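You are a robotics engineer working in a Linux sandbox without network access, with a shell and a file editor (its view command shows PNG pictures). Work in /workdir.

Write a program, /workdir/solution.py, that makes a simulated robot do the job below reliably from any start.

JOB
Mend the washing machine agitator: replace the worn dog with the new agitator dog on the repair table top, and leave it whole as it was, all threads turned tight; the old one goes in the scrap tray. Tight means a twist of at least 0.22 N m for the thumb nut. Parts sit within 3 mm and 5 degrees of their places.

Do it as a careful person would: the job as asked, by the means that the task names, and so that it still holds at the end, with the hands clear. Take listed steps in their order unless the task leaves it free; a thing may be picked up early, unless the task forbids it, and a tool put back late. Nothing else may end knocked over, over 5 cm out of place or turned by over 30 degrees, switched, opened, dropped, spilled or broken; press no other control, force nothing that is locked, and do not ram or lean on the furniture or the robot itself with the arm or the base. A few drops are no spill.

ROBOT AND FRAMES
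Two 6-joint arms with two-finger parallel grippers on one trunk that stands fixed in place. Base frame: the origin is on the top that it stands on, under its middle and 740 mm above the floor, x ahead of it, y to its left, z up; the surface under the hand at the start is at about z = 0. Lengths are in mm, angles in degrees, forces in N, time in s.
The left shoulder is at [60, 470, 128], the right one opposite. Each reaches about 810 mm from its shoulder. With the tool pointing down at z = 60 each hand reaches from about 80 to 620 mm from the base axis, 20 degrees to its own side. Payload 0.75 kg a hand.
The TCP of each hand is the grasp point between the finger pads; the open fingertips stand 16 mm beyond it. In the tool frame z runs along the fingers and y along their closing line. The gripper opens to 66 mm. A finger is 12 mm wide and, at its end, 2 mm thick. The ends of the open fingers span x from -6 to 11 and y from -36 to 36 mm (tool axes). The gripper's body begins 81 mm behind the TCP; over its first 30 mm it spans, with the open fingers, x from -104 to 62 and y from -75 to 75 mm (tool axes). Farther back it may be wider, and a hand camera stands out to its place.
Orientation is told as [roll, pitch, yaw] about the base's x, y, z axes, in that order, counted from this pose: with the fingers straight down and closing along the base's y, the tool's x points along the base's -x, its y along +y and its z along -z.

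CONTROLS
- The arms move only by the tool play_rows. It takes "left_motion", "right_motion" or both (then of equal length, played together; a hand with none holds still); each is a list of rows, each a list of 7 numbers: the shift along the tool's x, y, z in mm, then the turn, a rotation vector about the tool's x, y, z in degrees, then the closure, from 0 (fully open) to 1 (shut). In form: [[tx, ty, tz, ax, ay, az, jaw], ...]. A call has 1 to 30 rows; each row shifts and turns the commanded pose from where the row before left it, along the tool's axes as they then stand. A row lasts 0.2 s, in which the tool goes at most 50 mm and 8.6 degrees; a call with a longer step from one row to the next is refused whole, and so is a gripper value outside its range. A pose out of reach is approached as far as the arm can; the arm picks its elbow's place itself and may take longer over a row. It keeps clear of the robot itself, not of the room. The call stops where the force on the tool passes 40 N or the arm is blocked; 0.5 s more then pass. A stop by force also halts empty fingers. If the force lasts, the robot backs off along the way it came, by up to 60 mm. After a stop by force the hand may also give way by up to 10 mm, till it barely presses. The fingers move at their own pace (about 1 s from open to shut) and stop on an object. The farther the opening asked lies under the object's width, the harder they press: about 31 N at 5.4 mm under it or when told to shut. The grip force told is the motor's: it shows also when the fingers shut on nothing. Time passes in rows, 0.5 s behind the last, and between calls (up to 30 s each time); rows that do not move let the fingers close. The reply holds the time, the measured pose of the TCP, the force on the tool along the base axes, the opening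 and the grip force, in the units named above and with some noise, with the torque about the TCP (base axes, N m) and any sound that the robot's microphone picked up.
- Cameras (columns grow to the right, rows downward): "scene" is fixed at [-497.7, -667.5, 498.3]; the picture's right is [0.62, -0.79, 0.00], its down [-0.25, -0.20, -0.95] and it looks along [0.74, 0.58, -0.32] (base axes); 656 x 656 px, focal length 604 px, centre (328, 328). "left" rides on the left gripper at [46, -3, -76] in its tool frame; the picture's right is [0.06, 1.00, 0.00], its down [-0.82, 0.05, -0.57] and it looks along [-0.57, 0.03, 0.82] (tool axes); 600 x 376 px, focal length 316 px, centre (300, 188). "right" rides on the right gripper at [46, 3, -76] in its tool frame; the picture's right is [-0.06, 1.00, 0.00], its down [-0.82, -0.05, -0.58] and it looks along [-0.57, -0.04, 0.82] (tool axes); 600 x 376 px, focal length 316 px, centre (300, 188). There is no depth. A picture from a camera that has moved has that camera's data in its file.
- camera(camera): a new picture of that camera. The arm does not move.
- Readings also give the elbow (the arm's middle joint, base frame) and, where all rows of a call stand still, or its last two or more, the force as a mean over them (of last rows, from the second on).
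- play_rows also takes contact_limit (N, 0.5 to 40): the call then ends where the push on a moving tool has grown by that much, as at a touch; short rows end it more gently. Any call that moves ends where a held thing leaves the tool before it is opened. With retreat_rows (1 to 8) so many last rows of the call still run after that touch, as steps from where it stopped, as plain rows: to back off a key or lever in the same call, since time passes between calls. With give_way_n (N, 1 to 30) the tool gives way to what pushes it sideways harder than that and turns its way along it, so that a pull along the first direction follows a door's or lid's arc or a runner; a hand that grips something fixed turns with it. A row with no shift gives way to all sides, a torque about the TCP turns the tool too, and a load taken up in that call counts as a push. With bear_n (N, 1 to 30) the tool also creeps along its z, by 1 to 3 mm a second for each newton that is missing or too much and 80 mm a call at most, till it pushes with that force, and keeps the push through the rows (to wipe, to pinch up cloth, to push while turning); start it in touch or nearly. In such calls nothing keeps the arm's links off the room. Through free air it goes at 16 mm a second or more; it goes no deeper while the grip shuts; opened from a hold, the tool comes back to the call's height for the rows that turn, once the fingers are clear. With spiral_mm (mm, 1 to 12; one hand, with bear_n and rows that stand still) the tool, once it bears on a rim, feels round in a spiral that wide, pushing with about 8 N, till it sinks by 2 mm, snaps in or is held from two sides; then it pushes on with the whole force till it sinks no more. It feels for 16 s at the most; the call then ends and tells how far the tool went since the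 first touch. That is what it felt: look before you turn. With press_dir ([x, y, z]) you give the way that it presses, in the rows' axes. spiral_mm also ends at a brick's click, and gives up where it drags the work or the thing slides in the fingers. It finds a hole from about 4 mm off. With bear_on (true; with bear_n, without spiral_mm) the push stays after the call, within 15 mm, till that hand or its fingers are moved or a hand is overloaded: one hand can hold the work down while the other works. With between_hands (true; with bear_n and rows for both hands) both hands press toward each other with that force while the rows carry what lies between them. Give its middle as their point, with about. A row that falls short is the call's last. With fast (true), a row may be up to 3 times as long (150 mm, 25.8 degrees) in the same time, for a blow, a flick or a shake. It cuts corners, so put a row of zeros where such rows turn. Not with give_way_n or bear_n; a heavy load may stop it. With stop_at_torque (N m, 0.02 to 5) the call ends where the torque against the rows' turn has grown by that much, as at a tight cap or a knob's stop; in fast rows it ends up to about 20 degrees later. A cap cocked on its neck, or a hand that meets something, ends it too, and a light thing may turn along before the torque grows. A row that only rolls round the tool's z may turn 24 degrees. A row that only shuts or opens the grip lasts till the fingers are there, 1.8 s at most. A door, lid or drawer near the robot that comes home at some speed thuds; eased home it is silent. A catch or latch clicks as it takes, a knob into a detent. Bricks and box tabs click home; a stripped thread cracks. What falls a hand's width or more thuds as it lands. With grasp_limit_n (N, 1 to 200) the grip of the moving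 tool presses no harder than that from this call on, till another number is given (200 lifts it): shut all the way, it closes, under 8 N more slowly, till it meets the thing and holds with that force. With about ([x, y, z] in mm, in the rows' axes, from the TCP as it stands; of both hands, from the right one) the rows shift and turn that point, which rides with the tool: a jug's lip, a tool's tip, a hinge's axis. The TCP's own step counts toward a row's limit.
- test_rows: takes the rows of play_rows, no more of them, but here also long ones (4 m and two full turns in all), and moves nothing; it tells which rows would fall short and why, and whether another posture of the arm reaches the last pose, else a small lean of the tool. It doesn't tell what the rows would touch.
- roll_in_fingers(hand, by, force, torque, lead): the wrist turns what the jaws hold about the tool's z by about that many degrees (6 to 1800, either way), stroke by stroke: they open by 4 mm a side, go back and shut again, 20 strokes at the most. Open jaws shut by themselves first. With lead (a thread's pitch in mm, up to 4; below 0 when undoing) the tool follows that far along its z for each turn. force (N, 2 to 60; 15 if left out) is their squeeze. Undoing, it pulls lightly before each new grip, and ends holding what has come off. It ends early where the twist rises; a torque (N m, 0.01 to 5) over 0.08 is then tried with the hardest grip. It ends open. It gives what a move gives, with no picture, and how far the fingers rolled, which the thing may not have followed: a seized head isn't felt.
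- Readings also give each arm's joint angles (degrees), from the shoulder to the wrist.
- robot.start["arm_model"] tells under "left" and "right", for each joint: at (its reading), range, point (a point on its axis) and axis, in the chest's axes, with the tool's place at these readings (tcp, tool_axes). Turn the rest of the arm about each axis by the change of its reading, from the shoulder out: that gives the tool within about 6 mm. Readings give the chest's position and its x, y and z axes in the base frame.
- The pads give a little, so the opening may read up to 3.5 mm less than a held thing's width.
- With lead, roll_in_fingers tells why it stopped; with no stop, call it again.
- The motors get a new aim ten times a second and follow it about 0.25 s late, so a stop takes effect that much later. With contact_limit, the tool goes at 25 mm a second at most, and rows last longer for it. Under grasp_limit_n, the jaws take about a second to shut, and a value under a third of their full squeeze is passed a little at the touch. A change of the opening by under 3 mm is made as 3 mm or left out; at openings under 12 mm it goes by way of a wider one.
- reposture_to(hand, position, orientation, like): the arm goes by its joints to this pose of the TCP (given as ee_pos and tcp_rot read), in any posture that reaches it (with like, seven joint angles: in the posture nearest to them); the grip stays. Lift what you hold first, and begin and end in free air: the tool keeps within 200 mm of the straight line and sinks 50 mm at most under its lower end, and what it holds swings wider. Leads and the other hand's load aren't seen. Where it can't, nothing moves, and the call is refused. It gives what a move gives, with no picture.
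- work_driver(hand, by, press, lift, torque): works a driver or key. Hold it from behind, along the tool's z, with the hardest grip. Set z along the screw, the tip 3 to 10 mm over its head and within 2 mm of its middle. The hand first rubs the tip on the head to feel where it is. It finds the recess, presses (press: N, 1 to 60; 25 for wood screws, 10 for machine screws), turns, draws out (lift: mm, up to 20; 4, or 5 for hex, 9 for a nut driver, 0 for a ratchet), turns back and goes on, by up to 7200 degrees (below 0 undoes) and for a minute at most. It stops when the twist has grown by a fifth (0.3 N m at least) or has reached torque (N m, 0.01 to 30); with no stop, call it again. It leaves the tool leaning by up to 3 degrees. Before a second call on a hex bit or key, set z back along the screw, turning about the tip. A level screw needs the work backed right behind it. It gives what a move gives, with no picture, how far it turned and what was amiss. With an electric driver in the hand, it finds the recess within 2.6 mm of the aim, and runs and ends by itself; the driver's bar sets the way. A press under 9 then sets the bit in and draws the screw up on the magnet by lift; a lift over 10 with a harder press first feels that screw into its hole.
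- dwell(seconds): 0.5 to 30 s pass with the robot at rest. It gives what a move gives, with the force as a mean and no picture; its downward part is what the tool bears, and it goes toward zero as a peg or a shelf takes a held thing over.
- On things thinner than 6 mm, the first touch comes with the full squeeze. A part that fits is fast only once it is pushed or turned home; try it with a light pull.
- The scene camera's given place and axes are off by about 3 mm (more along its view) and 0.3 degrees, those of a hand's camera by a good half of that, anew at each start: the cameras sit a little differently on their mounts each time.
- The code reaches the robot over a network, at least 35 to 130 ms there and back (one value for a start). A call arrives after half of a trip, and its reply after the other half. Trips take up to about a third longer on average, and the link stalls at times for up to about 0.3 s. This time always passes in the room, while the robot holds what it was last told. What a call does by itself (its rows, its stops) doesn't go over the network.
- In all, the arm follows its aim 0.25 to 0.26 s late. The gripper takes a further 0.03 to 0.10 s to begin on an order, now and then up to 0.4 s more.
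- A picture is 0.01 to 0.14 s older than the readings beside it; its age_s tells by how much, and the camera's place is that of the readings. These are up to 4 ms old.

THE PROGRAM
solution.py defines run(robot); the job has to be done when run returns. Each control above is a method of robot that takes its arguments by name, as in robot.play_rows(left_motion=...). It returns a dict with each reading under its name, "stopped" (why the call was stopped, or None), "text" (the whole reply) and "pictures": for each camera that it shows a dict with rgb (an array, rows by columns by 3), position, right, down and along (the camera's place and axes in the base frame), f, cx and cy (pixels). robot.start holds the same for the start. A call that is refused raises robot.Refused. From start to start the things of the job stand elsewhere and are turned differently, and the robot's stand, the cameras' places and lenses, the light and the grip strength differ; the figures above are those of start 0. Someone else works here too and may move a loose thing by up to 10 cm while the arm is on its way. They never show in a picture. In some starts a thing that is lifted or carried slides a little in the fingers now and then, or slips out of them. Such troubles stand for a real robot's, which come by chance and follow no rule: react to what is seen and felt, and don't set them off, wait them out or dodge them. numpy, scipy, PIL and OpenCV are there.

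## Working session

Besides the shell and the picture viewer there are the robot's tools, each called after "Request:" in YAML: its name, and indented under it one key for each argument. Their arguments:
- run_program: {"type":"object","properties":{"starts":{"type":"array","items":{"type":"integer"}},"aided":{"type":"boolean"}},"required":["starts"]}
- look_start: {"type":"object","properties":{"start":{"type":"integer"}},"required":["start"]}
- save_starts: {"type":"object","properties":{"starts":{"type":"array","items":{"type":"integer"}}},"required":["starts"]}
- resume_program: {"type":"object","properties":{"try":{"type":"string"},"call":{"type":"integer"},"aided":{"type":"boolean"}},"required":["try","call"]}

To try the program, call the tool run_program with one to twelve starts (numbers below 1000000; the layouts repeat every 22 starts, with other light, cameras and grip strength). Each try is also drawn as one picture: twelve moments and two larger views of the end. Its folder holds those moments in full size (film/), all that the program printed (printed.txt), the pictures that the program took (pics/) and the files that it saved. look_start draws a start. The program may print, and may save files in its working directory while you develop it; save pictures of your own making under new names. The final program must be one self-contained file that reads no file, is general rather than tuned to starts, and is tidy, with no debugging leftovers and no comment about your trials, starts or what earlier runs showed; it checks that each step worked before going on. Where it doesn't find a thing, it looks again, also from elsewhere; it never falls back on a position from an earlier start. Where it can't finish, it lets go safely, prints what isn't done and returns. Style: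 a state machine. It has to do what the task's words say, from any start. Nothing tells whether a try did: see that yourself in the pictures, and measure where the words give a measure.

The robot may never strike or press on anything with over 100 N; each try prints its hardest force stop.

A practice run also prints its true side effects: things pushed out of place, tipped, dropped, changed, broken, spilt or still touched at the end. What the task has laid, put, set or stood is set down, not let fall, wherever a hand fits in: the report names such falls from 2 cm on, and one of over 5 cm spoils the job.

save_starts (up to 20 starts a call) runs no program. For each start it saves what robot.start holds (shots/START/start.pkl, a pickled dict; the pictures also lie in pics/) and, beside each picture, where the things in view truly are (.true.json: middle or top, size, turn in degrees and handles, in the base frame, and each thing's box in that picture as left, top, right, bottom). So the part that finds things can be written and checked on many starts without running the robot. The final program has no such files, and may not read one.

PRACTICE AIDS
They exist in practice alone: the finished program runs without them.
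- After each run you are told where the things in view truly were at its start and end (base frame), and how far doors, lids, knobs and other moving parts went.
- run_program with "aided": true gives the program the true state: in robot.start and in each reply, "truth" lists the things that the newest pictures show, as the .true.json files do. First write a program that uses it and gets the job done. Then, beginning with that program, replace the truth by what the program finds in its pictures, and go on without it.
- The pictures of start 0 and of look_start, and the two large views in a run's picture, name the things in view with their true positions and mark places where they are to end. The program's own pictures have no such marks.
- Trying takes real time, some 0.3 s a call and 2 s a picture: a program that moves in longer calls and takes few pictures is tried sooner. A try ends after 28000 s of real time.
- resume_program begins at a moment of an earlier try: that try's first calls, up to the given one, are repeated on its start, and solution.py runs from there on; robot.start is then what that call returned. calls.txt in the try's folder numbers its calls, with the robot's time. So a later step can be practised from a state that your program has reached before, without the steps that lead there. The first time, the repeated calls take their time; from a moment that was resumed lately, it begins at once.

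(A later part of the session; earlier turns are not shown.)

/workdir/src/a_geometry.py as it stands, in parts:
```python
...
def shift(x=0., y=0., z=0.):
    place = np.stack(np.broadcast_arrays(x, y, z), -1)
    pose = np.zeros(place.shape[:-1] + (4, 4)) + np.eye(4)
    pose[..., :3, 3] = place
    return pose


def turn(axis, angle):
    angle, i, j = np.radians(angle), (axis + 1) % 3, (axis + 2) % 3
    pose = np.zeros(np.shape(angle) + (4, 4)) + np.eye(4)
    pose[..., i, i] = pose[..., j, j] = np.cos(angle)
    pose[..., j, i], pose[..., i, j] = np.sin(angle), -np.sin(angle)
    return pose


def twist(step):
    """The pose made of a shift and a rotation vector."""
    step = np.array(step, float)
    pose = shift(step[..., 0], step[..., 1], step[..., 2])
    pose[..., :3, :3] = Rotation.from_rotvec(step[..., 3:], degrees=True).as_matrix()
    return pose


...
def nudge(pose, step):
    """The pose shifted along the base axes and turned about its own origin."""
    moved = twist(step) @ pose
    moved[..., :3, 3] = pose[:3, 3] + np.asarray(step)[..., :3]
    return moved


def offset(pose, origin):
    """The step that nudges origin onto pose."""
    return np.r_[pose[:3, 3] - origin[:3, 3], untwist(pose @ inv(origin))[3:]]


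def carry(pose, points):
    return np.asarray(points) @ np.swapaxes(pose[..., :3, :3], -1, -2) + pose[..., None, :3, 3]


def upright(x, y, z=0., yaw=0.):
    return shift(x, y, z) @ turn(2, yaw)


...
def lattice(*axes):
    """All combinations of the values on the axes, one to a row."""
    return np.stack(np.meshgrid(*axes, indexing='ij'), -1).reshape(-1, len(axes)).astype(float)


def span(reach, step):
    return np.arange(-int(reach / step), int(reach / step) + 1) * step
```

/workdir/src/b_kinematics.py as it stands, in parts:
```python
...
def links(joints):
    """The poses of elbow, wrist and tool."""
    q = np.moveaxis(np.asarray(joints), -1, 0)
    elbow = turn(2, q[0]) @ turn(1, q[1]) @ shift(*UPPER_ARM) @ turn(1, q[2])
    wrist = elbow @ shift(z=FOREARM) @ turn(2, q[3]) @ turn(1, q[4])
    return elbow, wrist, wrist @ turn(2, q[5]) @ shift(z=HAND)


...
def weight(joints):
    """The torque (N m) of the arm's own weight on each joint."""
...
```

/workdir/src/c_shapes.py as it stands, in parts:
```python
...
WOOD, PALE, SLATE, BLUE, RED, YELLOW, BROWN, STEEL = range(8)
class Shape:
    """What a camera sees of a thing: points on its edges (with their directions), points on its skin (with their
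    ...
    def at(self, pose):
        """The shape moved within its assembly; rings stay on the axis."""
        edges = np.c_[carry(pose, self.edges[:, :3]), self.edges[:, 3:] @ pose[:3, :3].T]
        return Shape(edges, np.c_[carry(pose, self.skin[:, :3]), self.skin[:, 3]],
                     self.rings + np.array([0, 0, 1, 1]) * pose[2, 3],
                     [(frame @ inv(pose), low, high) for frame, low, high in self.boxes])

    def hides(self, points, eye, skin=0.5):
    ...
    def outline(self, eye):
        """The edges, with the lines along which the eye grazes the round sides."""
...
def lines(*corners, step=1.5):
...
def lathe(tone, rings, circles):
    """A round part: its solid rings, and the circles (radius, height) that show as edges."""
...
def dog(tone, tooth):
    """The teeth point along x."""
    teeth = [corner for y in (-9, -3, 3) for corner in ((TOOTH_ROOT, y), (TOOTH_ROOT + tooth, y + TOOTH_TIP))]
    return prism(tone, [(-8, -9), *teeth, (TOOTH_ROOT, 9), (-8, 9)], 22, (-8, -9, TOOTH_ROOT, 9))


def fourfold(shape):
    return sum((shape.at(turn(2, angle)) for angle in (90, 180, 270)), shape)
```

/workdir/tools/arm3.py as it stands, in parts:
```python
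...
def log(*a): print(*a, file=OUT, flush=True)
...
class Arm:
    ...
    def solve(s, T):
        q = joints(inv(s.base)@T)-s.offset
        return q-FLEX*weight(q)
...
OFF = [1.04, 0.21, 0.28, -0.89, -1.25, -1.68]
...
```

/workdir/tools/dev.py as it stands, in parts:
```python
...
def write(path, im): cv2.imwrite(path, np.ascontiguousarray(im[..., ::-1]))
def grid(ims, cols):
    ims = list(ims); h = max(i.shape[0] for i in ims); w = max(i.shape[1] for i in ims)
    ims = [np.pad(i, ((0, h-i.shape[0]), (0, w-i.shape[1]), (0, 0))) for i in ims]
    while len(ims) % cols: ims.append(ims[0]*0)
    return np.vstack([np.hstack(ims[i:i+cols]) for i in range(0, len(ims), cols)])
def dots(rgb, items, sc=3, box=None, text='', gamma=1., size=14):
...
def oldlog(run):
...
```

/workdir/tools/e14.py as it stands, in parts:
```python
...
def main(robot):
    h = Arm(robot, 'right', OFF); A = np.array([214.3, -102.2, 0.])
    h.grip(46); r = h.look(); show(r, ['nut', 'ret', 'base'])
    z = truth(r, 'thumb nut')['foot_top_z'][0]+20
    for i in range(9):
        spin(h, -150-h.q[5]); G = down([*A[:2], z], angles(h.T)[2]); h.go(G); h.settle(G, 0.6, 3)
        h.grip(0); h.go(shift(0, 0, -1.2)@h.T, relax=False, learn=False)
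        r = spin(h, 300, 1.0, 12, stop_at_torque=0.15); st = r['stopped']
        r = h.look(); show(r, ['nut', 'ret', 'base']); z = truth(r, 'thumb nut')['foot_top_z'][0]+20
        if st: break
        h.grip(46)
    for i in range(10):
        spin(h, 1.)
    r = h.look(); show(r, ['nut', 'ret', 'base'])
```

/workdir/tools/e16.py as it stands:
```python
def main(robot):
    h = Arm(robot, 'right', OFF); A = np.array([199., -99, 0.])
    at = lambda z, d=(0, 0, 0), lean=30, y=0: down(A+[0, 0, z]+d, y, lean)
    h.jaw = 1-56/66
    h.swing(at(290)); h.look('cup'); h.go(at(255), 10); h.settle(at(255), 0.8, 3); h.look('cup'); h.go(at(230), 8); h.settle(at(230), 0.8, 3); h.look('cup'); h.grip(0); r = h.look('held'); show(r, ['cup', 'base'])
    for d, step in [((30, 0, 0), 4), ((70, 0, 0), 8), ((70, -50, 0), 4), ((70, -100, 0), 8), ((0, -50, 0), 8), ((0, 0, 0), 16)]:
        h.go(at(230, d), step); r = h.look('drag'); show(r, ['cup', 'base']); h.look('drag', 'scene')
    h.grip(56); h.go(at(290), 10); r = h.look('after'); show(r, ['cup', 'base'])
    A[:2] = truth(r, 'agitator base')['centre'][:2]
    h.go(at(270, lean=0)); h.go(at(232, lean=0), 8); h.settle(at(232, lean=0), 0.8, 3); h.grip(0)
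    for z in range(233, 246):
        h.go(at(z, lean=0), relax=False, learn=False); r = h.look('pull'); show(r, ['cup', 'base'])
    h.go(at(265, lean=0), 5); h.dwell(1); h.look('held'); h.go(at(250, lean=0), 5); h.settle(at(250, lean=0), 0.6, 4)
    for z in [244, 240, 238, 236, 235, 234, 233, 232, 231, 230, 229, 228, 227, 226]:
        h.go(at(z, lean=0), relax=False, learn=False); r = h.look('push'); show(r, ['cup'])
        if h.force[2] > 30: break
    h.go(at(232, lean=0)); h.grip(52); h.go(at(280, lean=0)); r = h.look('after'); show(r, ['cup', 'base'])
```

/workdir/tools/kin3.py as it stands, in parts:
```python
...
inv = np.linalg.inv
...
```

```bash
cd /workdir && cat >> src/c_shapes.py <<'EOF'
TOOTH_ROOT, TOOTH_TIP, POCKET_RADIUS = 4., 5., 28.
CUP = lathe(BLUE, [(38, 42, 0, 51), (0, 38, 10, 25), (0, 15, 25, 70), (0, 12, 70, 73)],
            [(42, 51), (38, 51.5), (15.3, 69.7), (12.2, 73), (42, 0)])
NUT = lathe(RED, [(4.5, 16.6, 0, 18)], [(16.4, 17.5), (4.5, 18), (16.4, 0.5)])
RETAINER = lathe(SLATE, [(4.5, 45, 0, 5), (33, 37, 5, 13), (4.5, 19.5, 5, 20)],
                 [(45, 5), (45, 0), (33, 13), (37, 12), (19.5, 20), (4.5, 20)])
SLEEVE = lathe(PALE, [(15, 24, 80, 96), (15, 45, 70, 80), (41, 45, 0, 70)], [(24, 96), (15, 96), (45, 80), (45, 0)])
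NEW_DOG, WORN_DOG = dog(YELLOW, 4.), dog(BROWN, 1.)
RIB = lines((50, -2.5, 45), (104, -2.5, 15), step=4) + lines((50, 2.5, 45), (104, 2.5, 15), step=4)
BASE = (lathe(PALE, [(0, 110, 0, 6), (0, 40, 6, 55), (0, 40, 60, 107)], [(110, 6), (110, 0), (40, 107)])
        + lathe(SLATE, [(40, 48, 55, 60)], [(48, 60), (48, 55)]) + fourfold(RIB.at(turn(2, 45))))
STUD = Shape(rings=[(0, 5.5, 112, 156), (0, 4, 156, 189), (0, 3, 189, 210)])
POCKET = (lines((-8, -10, 6), (8, -10, 6), (8, 10, 6), (-8, 10, 6), (-8, -10, 6))
          + lines((-10, -12, 6), (10, -12, 6), (10, 12, 6), (-10, 12, 6), (-10, -12, 6)))
CARRIER = lathe(SLATE, [(0, 38.5, 107, 112)], [(38.5, 112), (38.5, 107)]) + fourfold(POCKET.at(shift(POCKET_RADIUS, 0, 112)))


EOF
cat > src/d_vision.py <<'EOF'
# ---------------------------------------------------------------- finding shapes in pictures

def ramp(value, zero, one):
    return np.clip((value - zero) / (one - zero), 0, 1)


def hues(rgb):
    """Warmth (red over blue), redness (red over green) and lightness of each pixel."""
    red, green, blue = np.moveaxis(cv2.GaussianBlur(rgb.astype(np.float32), (0, 0), 1) + 6, -1, 0)
    return np.log(red / blue), np.log(red / green), green


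class View:
    """A picture and the pose of its camera. wood is the warmth that the table top has in this camera."""

    def __init__(self, picture, pose, wood, covers=()):
        self.rgb, self.pose = picture['rgb'], pose
        self.focal, self.centre = picture['f'], np.array([picture['cx'], picture['cy']]) - 0.5
        covered = np.pad(np.zeros(np.subtract(self.rgb.shape[:2], 2), np.uint8), 1, constant_values=1)
        for corners in covers:
            cv2.fillConvexPoly(covered, cv2.convexHull(self.pixels(corners).astype(np.int32)), 1)
        self.clear = 1 - cv2.dilate(covered, np.ones((7, 7))).astype(np.float32)
        warmth, redness, light = hues(self.rgb)
        warmth -= wood
        tones = {
            WOOD: ramp(abs(warmth - 0.06), 0.3, 0.2) * ramp(redness, 0.4, 0.3),
            PALE: ramp(warmth, -0.1, -0.22) * ramp(warmth, -0.8, -0.6) * ramp(light, 60, 90),
            SLATE: ramp(warmth, -0.25, -0.4) * ramp(warmth, -1.2, -0.9) * ramp(light, 170, 130),
            BLUE: ramp(warmth, -0.8, -1.1),
            RED: ramp(redness, 0.55, 0.8),
            YELLOW: ramp(warmth - 2 * redness, 0.2, 0.45),
            BROWN: ramp(redness, 0.15, 0.25) * ramp(redness, 0.8, 0.6) * ramp(light, 130, 100),
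            STEEL: ramp(warmth, -0.1, -0.22) * ramp(warmth, -0.8, -0.6) + ramp(redness, 0.3, 0.5)}
        known = self.clear * np.maximum(ramp(light, 35, 55), ramp(abs(warmth + 0.3), 0.3, 0.5))
        self.tones = {tone: (2 * np.minimum(match, 1) - 1) * known for tone, match in tones.items()}
        level = cv2.GaussianBlur(np.sqrt(self.rgb.astype(np.float32) + 4) * 16, (0, 0), 0.7)
        level = 0.55 * level + 0.45 * level.mean(2, keepdims=True)
        across, down = (cv2.Scharr(level, -1, *order) / 32 for order in ((1, 0), (0, 1)))
        self.slopes = np.stack([(across * across).mean(2), (across * down).mean(2), (down * down).mean(2)], -1)

    def pixels(self, points, pose=np.eye(4)):
        seen = carry(inv(self.pose) @ pose, points)
        return seen[..., :2] / np.maximum(seen[..., 2:], 1) * self.focal + self.centre

    @staticmethod
    def sample(image, pixels, method=cv2.INTER_LINEAR):
        pixels = np.clip(pixels, -9, 2000).astype(np.float32)
        return cv2.remap(image, pixels[..., 0], pixels[..., 1], method)

    def eye(self, pose):
        return (inv(pose) @ self.pose)[:3, 3]

    def grain(self, shape, pose):
        """The length of a pixel at the shape."""
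        return norm(self.eye(pose) - shape.skin[:, :3].mean(0)) / self.focal

    def contrast(self, pixels, normals, blur=0.):
        """How steeply the picture changes along the normals, from 0 to 1."""
        slopes = cv2.GaussianBlur(self.slopes, (0, 0), blur) if blur else self.slopes
        xx, xy, yy = np.moveaxis(self.sample(slopes, pixels, cv2.INTER_CUBIC), -1, 0)
        x, y = normals[..., 0], normals[..., 1]
        slope = np.sqrt(np.maximum(xx * x * x + 2 * xy * x * y + yy * y * y, 0))
        return slope / (slope + 4)

    def edges(self, shape, pose, blockers=()):
        """The points of the edges in view, and the edges' normals in the picture."""
        eye = self.eye(pose)
        edges = shape.outline(eye)
        pixels = self.pixels(edges[:, :3], pose)
        along = self.pixels(edges[:, :3] + edges[:, 3:], pose) - pixels
        seen = ~shape.hides(edges[:, :3], eye) & (self.sample(self.clear, pixels[None])[0] > 0.9)
        for blocker, place in blockers:
            seen &= ~blocker.hides(carry(inv(place) @ pose, edges[:, :3]), self.eye(place), -1.5)
        normals = along[:, ::-1] * [1, -1] / (norm(along, axis=1, keepdims=True) + 1e-9)
        return edges[seen, :3], normals[seen]

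    def colour_match(self, shape, poses, seen_as=None):
        """For each pose, from -1 to 1, how well the skin's colours agree; what cannot be seen counts 0."""
        skin = shape.skin if seen_as is None else shape.skin[~shape.hides(shape.skin[:, :3], self.eye(seen_as))]
        skin, total = skin[::len(skin) // 150 + 1], np.zeros(len(poses))
        for tone, first in itertools.product(set(skin[:, 3]), range(0, len(poses), 8000)):
            pixels = self.pixels(skin[skin[:, 3] == tone, :3], poses[first:first + 8000])
            total[first:first + 8000] += self.sample(self.tones[tone], pixels).sum(1)
        return total / len(skin)

    def search(self, shape, pose, steps, blur=0., blockers=()):
        """The best of the poses that the steps lead to, and its score."""
        poses = nudge(pose, steps)
        points, normals = self.edges(shape, pose, blockers)
        if len(points) < 10:
            return pose, -1.
        every = len(points) // 200 + 1
        pixels = self.pixels(points[::every], poses)
        score = (self.contrast(pixels, normals[::every], blur) * self.sample(self.clear, pixels)).mean(1)
        score += 0.15 * self.colour_match(shape, poses, pose)
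        return poses[score.argmax()], score.max()

    def refine(self, shape, pose, expected, slack, windows=(3, 2.5, 2, 1.5, 1.5), blockers=()):
        """Draws the edges onto the picture's. slack is how far, in each of six ways, the pose may lie from the
        expected one. Gives the pose, the share of the edges found, and the picture's information on the pose."""
        prior = np.diag(np.asarray(slack, float) ** -2)
        for window in windows:
            points, normals = self.edges(shape, pose, blockers)
            if len(points) < 15:
                return pose, 0., prior * 0
            pixels, walk = self.pixels(points, pose), span(window + 1, 0.5)
            profile = self.contrast(pixels[:, None] + normals[:, None] * walk[:, None], normals[:, None])
            before, here, after = profile[:, :-2], profile[:, 1:-1], profile[:, 2:]
            merit = here * ((here >= before) & (here > after) & (here > 0.25)) * np.exp(-(walk[1:-1] / window) ** 2 / 2)
            peak = np.arange(len(points)), merit.argmax(1)
            bend = np.minimum(before - 2 * here + after, -1e-6)[peak]
            miss = walk[1:-1][peak[1]] + np.clip((before - after)[peak] / bend / 4, -0.5, 0.5)
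            rates = ((self.pixels(points, nudge(pose, np.eye(6) * 0.01)) - pixels) * normals).sum(2).T / 0.01
            step = np.zeros(6)
            for _ in range(4):
                trust = merit[peak] / (1 + ((miss - rates @ step) / (window / 3)) ** 2) * 400 / max(len(points), 100)
                information = rates.T @ (rates * trust[:, None])
                step = np.linalg.solve(information + prior, rates.T @ (trust * miss) - prior @ offset(pose, expected))
            pose = nudge(pose, step)
        return pose, np.mean((merit[peak] > 0) & (abs(miss - rates @ step) < 0.9)), information


EOF
cat > tmp/geo.py <<'EOF'
exec(open('/workdir/tools/dev.py').read())
EYE={'right':twist([46.5,2.73,-76.31,-26.87,-28.56,90.22]),'left':twist([46.43,-2.81,-75.64,-28.06,-26.45,83.61])}
FLEX = np.array([0, 0, 0, -0.3, -0.28, -3.0]); OFF=np.array([1.04, 0.21, 0.28, -0.89, -1.25, -1.68])
FINGER=np.array([(6.5,0,17),(-5,0,17),(6.5,2.5,17),(-17,0,-55),(25,25,-56),(-17,60,-55),(22,60,-58)])
def view(l,off=OFF,eye=None):
    T=shift(60,470 if l['side']=='left' else -470,128)@links(l['q']+off+FLEX*weight(l['q']))[2]
    cov=[carry(T,(FINGER+[0,l['gap']/2,0])*[1,s,1]) for s in (1,-1)]
    v=View(l['pic'],T@(EYE[l['side']] if eye is None else eye),0.43,cov); v.tool=T; return v
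def tru(l,name):
    for o in l['truth'] or []:
        if o['name']==name: return upright(o['centre'][0],o['centre'][1],o['foot_top_z'][0],o['yaw'])
def box_of(v,shape,pose,pad=12):
    P,_=v.edges(shape,pose); uv=v.pixels(P,pose); return [*(uv.min(0)-pad),*(uv.max(0)+pad)]
def show(v,shape,pose,text='',size=480,gamma=0.8,every=1):
    P,_=v.edges(shape,pose); b=np.clip(box_of(v,shape,pose),0,[600,376,600,376]); sc=size/max(b[2]-b[0],b[3]-b[1])
    return dots(v.rgb,[(v.pixels(P,pose)[::every],(255,0,255))],sc,b,text,gamma)
def fit(v,shape,guess,slack=(9,9,5,1,1,1),reach=6):
    g=v.grain(shape,guess)
    p,s=v.search(shape,guess,lattice(span(reach,2*g),span(reach,2*g),span(reach,3*g),[0],[0],[0]),1.2)
    return v.refine(shape,p,guess,slack)
EOF
cat > tmp/t.py <<'EOF'
exec(open('/workdir/tmp/geo.py').read())
import time
L={r[:3]:oldlog(r+'_start0') for r in ['009','011','012','013','014','017','018','019','021']}
ims=[]
for r,i,name,shape in [('018',8,'retainer plate',RETAINER),('018',10,'retainer plate',RETAINER),('013',4,'retainer plate',RETAINER),('018',14,'thumb nut',NUT),('018',16,'thumb nut',NUT),('014',0,'auger sleeve',SLEEVE),('014',6,'auger sleeve',SLEEVE),('014',4,'auger sleeve',SLEEVE),('009',0,'softener cup',CUP),('009',4,'softener cup',CUP),('009',7,'softener cup',CUP),('021',0,'softener cup',CUP)]:
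    l=L[r][i]; t=time.time(); v=view(l); g=tru(l,name); p,q,I=fit(v,shape,g); print(r,i,name,offset(p,g),round(q,2),round(time.time()-t,2)); ims.append(show(v,shape,p,f'{r} {i} {q:.2f}'))
write('tmp/m.png',grid(ims,4))
EOF
python3 tmp/t.py
```

```text
018 8 retainer plate [ 4.23  3.22 -6.67 -0.39  0.4   0.  ] 0.74 0.1
018 10 retainer plate [ 0.52  3.67 -4.81 -0.75  0.02  0.  ] 0.69 0.1
013 4 retainer plate [-0.7   2.96 -6.87  0.21  0.27 -0.  ] 0.79 0.05
018 14 thumb nut [ 0.57  2.95 -0.76  0.26 -0.07 -0.  ] 0.52 0.05
018 16 thumb nut [ 0.14  3.86 -4.28  0.2  -0.93 -0.  ] 0.69 0.06
014 0 auger sleeve [-0.66  3.69 -6.48  0.3   0.19 -0.  ] 0.74 0.05
014 6 auger sleeve [ 0.48  1.91 -5.73 -0.27  0.38  0.  ] 0.76 0.05
014 4 auger sleeve [-0.23  3.71 -5.68  0.04  0.19  0.  ] 0.7 0.06
009 0 softener cup [-0.02  3.2  -5.09  0.06  0.2  -0.  ] 0.95 0.05
009 4 softener cup [ 3.46  2.21 -4.57  0.01  0.42 -0.  ] 0.9 0.09
009 7 softener cup [ 0.  0.  0.  0.  0. -0.] 0.0 0.03Traceback (most recent call last):
  File "/workdir/tmp/t.py", line 6, in <module>
    l=L[r][i]; t=time.time(); v=view(l); g=tru(l,name); p,q,I=fit(v,shape,g); print(r,i,name,offset(p,g),round(q,2),round(time.time()-t,2)); ims.append(show(v,shape,p,f'{r} {i} {q:.2f}'))
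                                                                                                                                                        ~~~~^^^^^^^^^^^^^^^^^^^^^^^^^^^^^^
  File "<string>", line 15, in show
  File "<string>", line 13, in box_of
    return umr_minimum(a, axis, None, out, keepdims, initial, where)
ValueError: zero-size array to reduction operation minimum which has no identity
```

View /workdir/tmp/m.png

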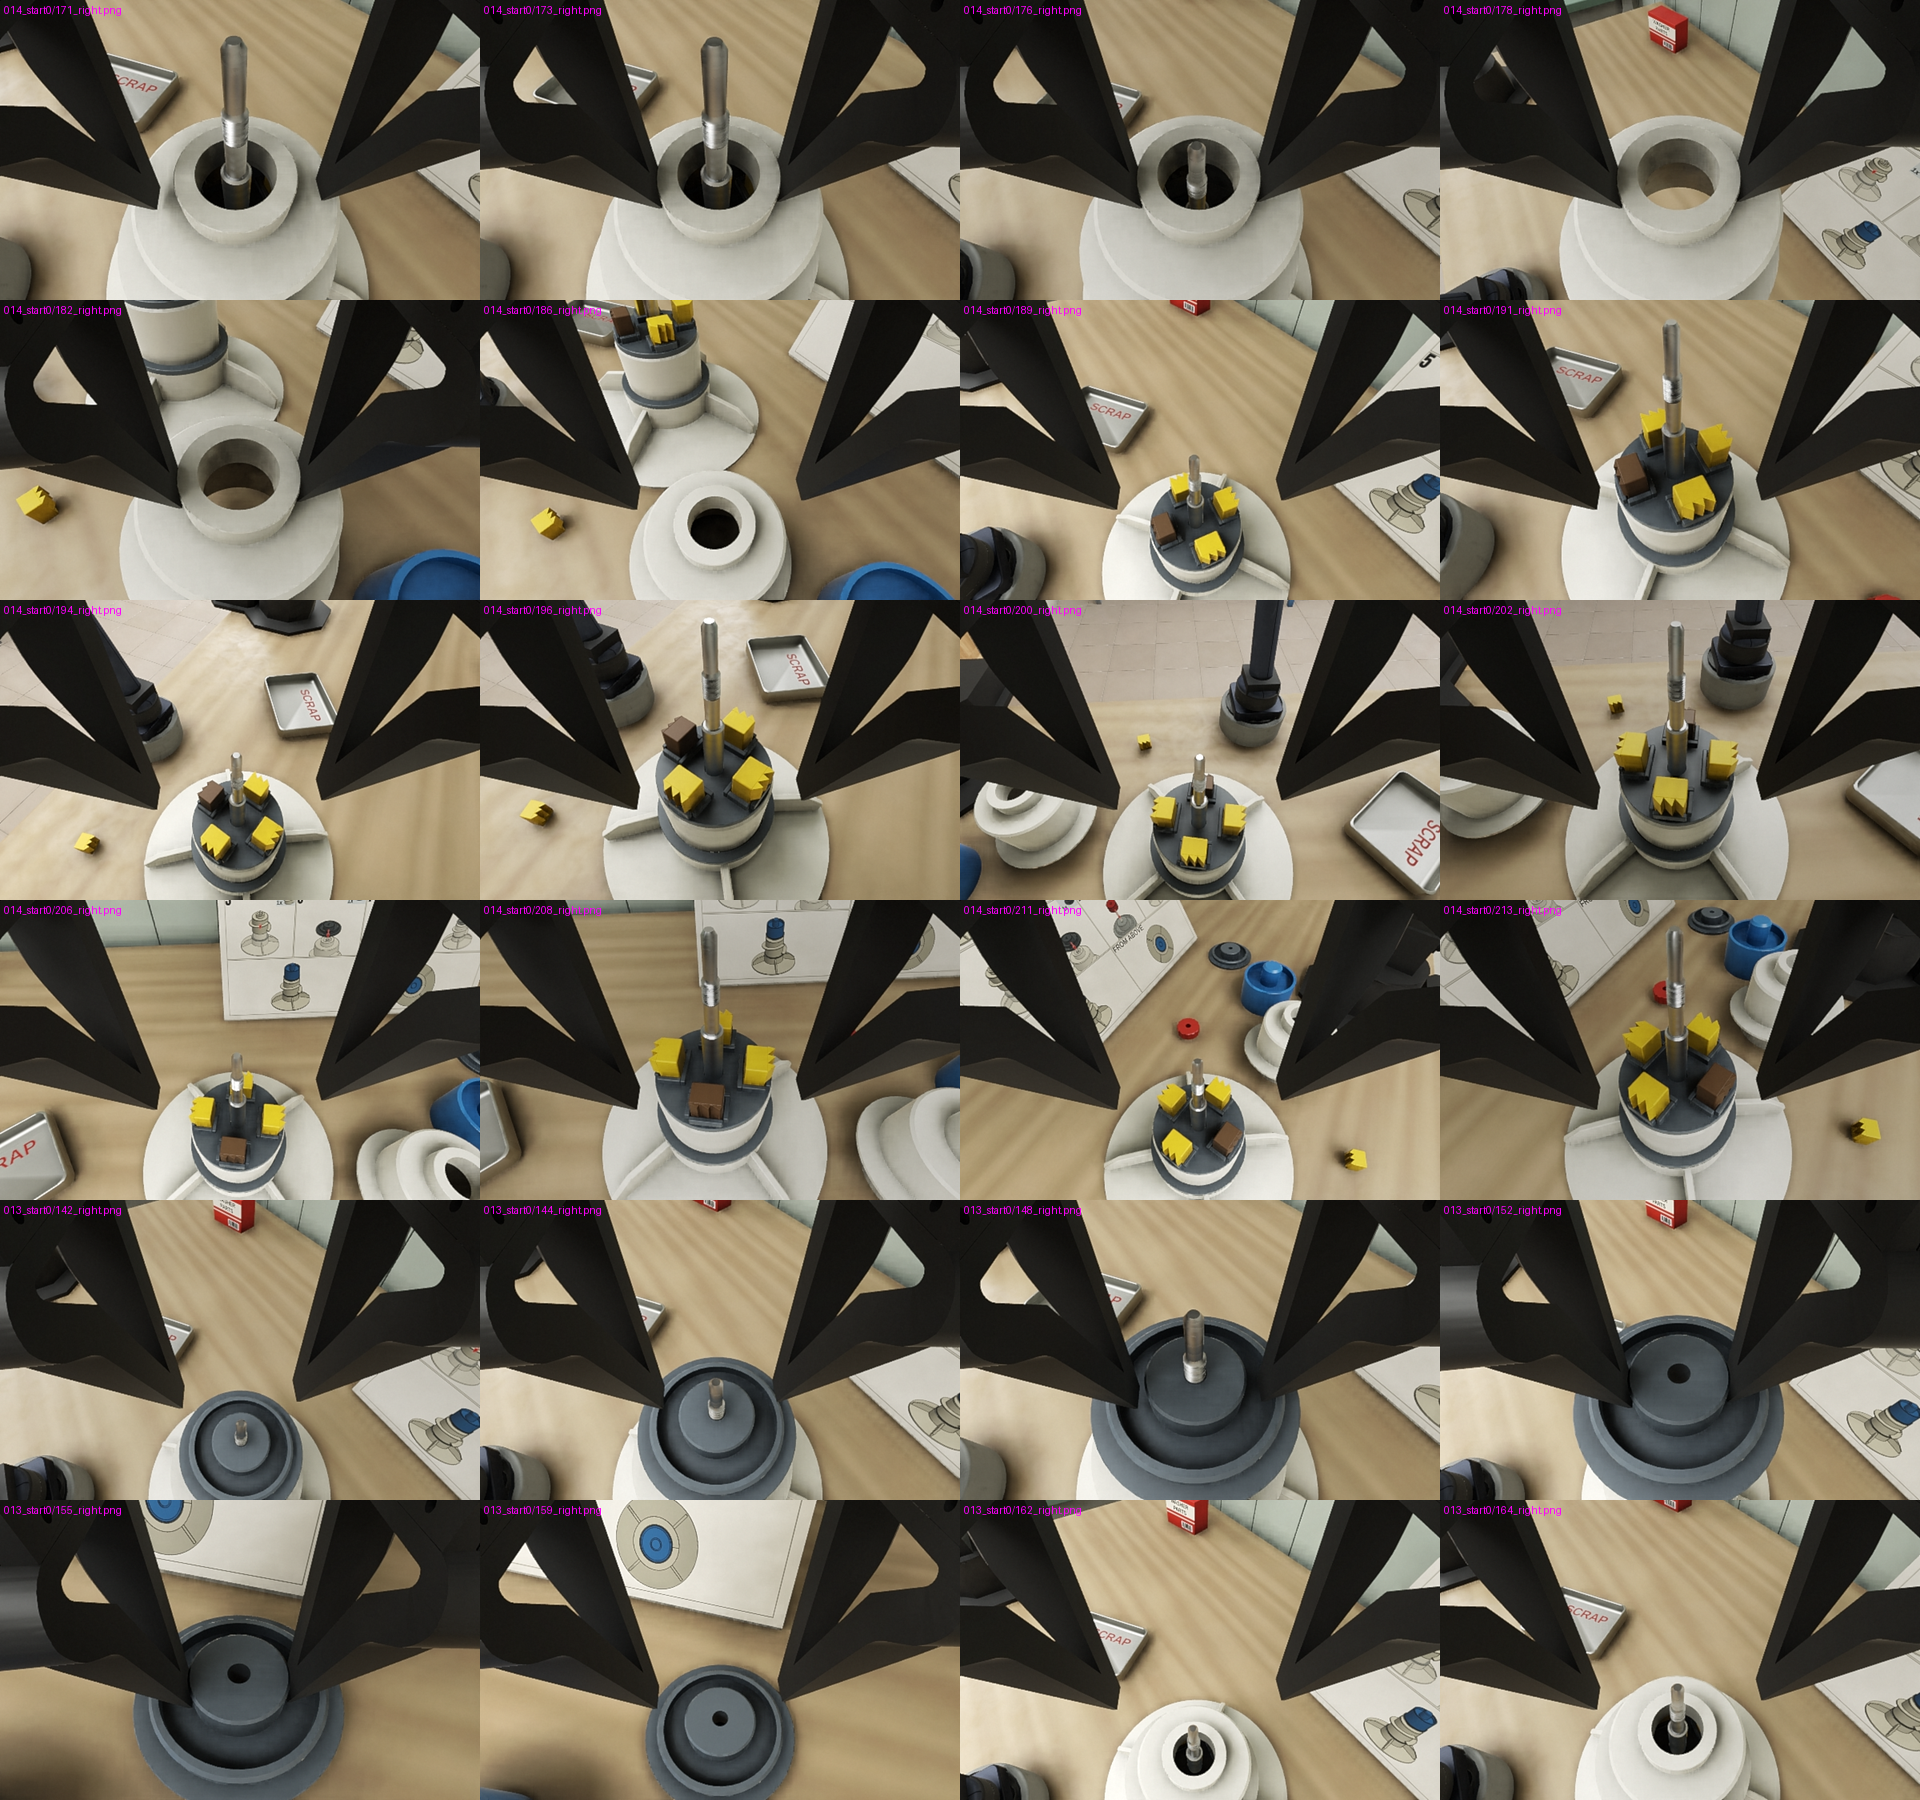

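```bash
cd /workdir && sed -i "s/v=View(l\['pic'\],T@(EYE\[l\['side'\]\] if eye is None else eye)/v=View(l['pic'],T@(shift(2.8,-1.2,-5)@EYE[l['side']] if eye is None else eye)/" tmp/geo.py && sed -i "s/('009',7,'softener cup',CUP)/('009',6,'softener cup',CUP)/" tmp/t.py && python3 tmp/t.py
```

```text
018 8 retainer plate [ 2.    1.09 -1.59 -0.47  0.49  0.  ] 0.75 0.08
018 10 retainer plate [ 0.13  0.66  0.17 -0.75 -0.   -0.  ] 0.68 0.08
013 4 retainer plate [-1.03 -0.06 -1.85  0.27  0.4  -0.  ] 0.78 0.05
018 14 thumb nut [-0.46  0.41  3.32 -1.02 -0.5  -0.  ] 0.66 0.05
018 16 thumb nut [-0.24  0.94  0.62  0.29 -0.87  0.  ] 0.68 0.06
014 0 auger sleeve [-0.91  0.89 -1.59  0.5   0.11  0.  ] 0.72 0.05
014 6 auger sleeve [ 0.1  -1.1  -0.75 -0.26  0.37  0.  ] 0.76 0.04
014 4 auger sleeve [-0.56  0.63 -0.68  0.    0.13  0.  ] 0.7 0.06
009 0 softener cup [-0.37  0.21 -0.08  0.07  0.2  -0.  ] 0.94 0.05
009 4 softener cup [ 1.59 -0.16  0.44  0.09  0.47 -0.  ] 0.91 0.08
009 6 softener cup [ 1.18 -0.4  -0.42 -0.14  0.19 -0.  ] 0.95 0.05
021 0 softener cup [-0.9   0.04 -0.25  0.03 -0.04 -0.  ] 0.99 0.04
```

View /workdir/tmp/m.png

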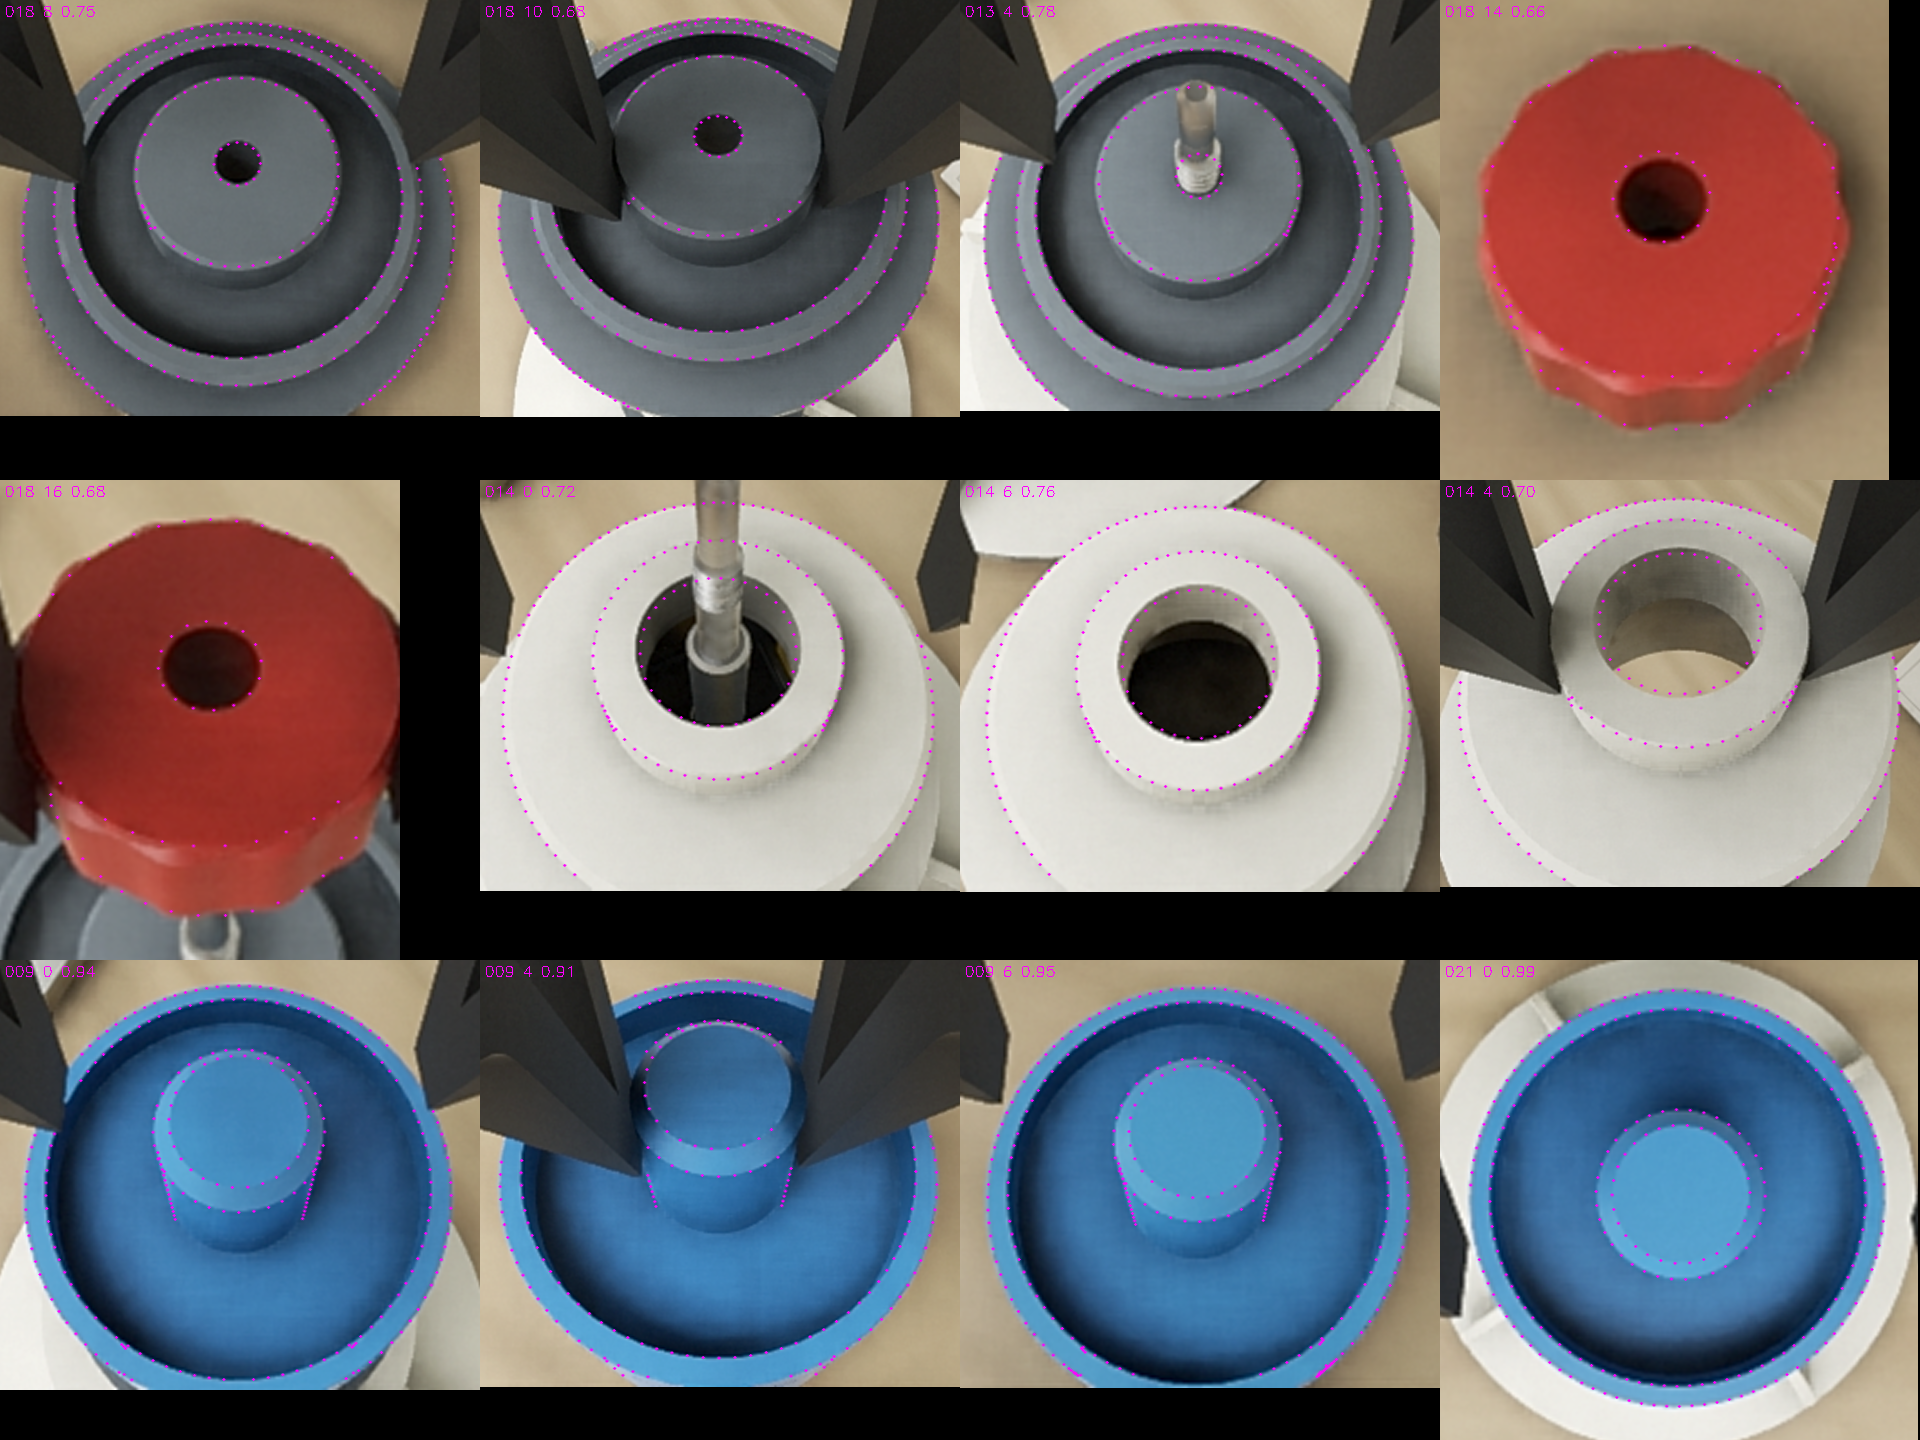

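```bash
cd /workdir && cat > tmp/t.py <<'EOF'
exec(open('/workdir/tmp/geo.py').read())
L={r[:3]:oldlog(r+'_start0') for r in ['014','017','018']}
ims=[]
S=BASE+CARRIER+STUD
for r,i in [('014',8),('014',14),('018',0)]:
    l=L[r][i]; v=view(l); g=tru(l,'agitator base'); p,q,I=fit(v,S,g,(9,9,5,1,1,3)); print(r,i,offset(p,g),round(q,2)); ims.append(show(v,S,p,f'{r} {i} {q:.2f}',640))
for r,i in [('017',18),('017',19),('017',22)]:
    l=L[r][i]; v=view(l); g=tru(l,'agitator base'); p,q,I=fit(v,S,g,(9,9,5,1,1,3)); print(r,i,offset(p,g),round(q,2)); P,_=v.edges(S,p)
    c=v.pixels(carry(p,[[0,-28,118]]))[0]
    ims.append(dots(v.rgb,[(v.pixels(P,p),(255,0,255))],4,[c[0]-80,c[1]-100,c[0]+80,c[1]+60],'',0.6))
write('tmp/m.png',grid(ims,3))
EOF
python3 tmp/t.py
```

```text
014 8 [-1.93  0.51 -0.97  0.05  0.21  0.37] 0.52
014 14 [-1.62  0.42 -1.01  0.06 -0.29  1.16] 0.54
018 0 [-3.18 -0.66  0.68 -0.08  0.68  0.21] 0.63
017 18 [-1.87  0.36 -1.06  0.1   0.08 -0.44] 0.6
017 19 [-2.34  0.56 -0.87  0.24  0.22 -0.48] 0.53
017 22 [-1.4   0.29 -0.76  0.08  0.51 -0.06] 0.55
```

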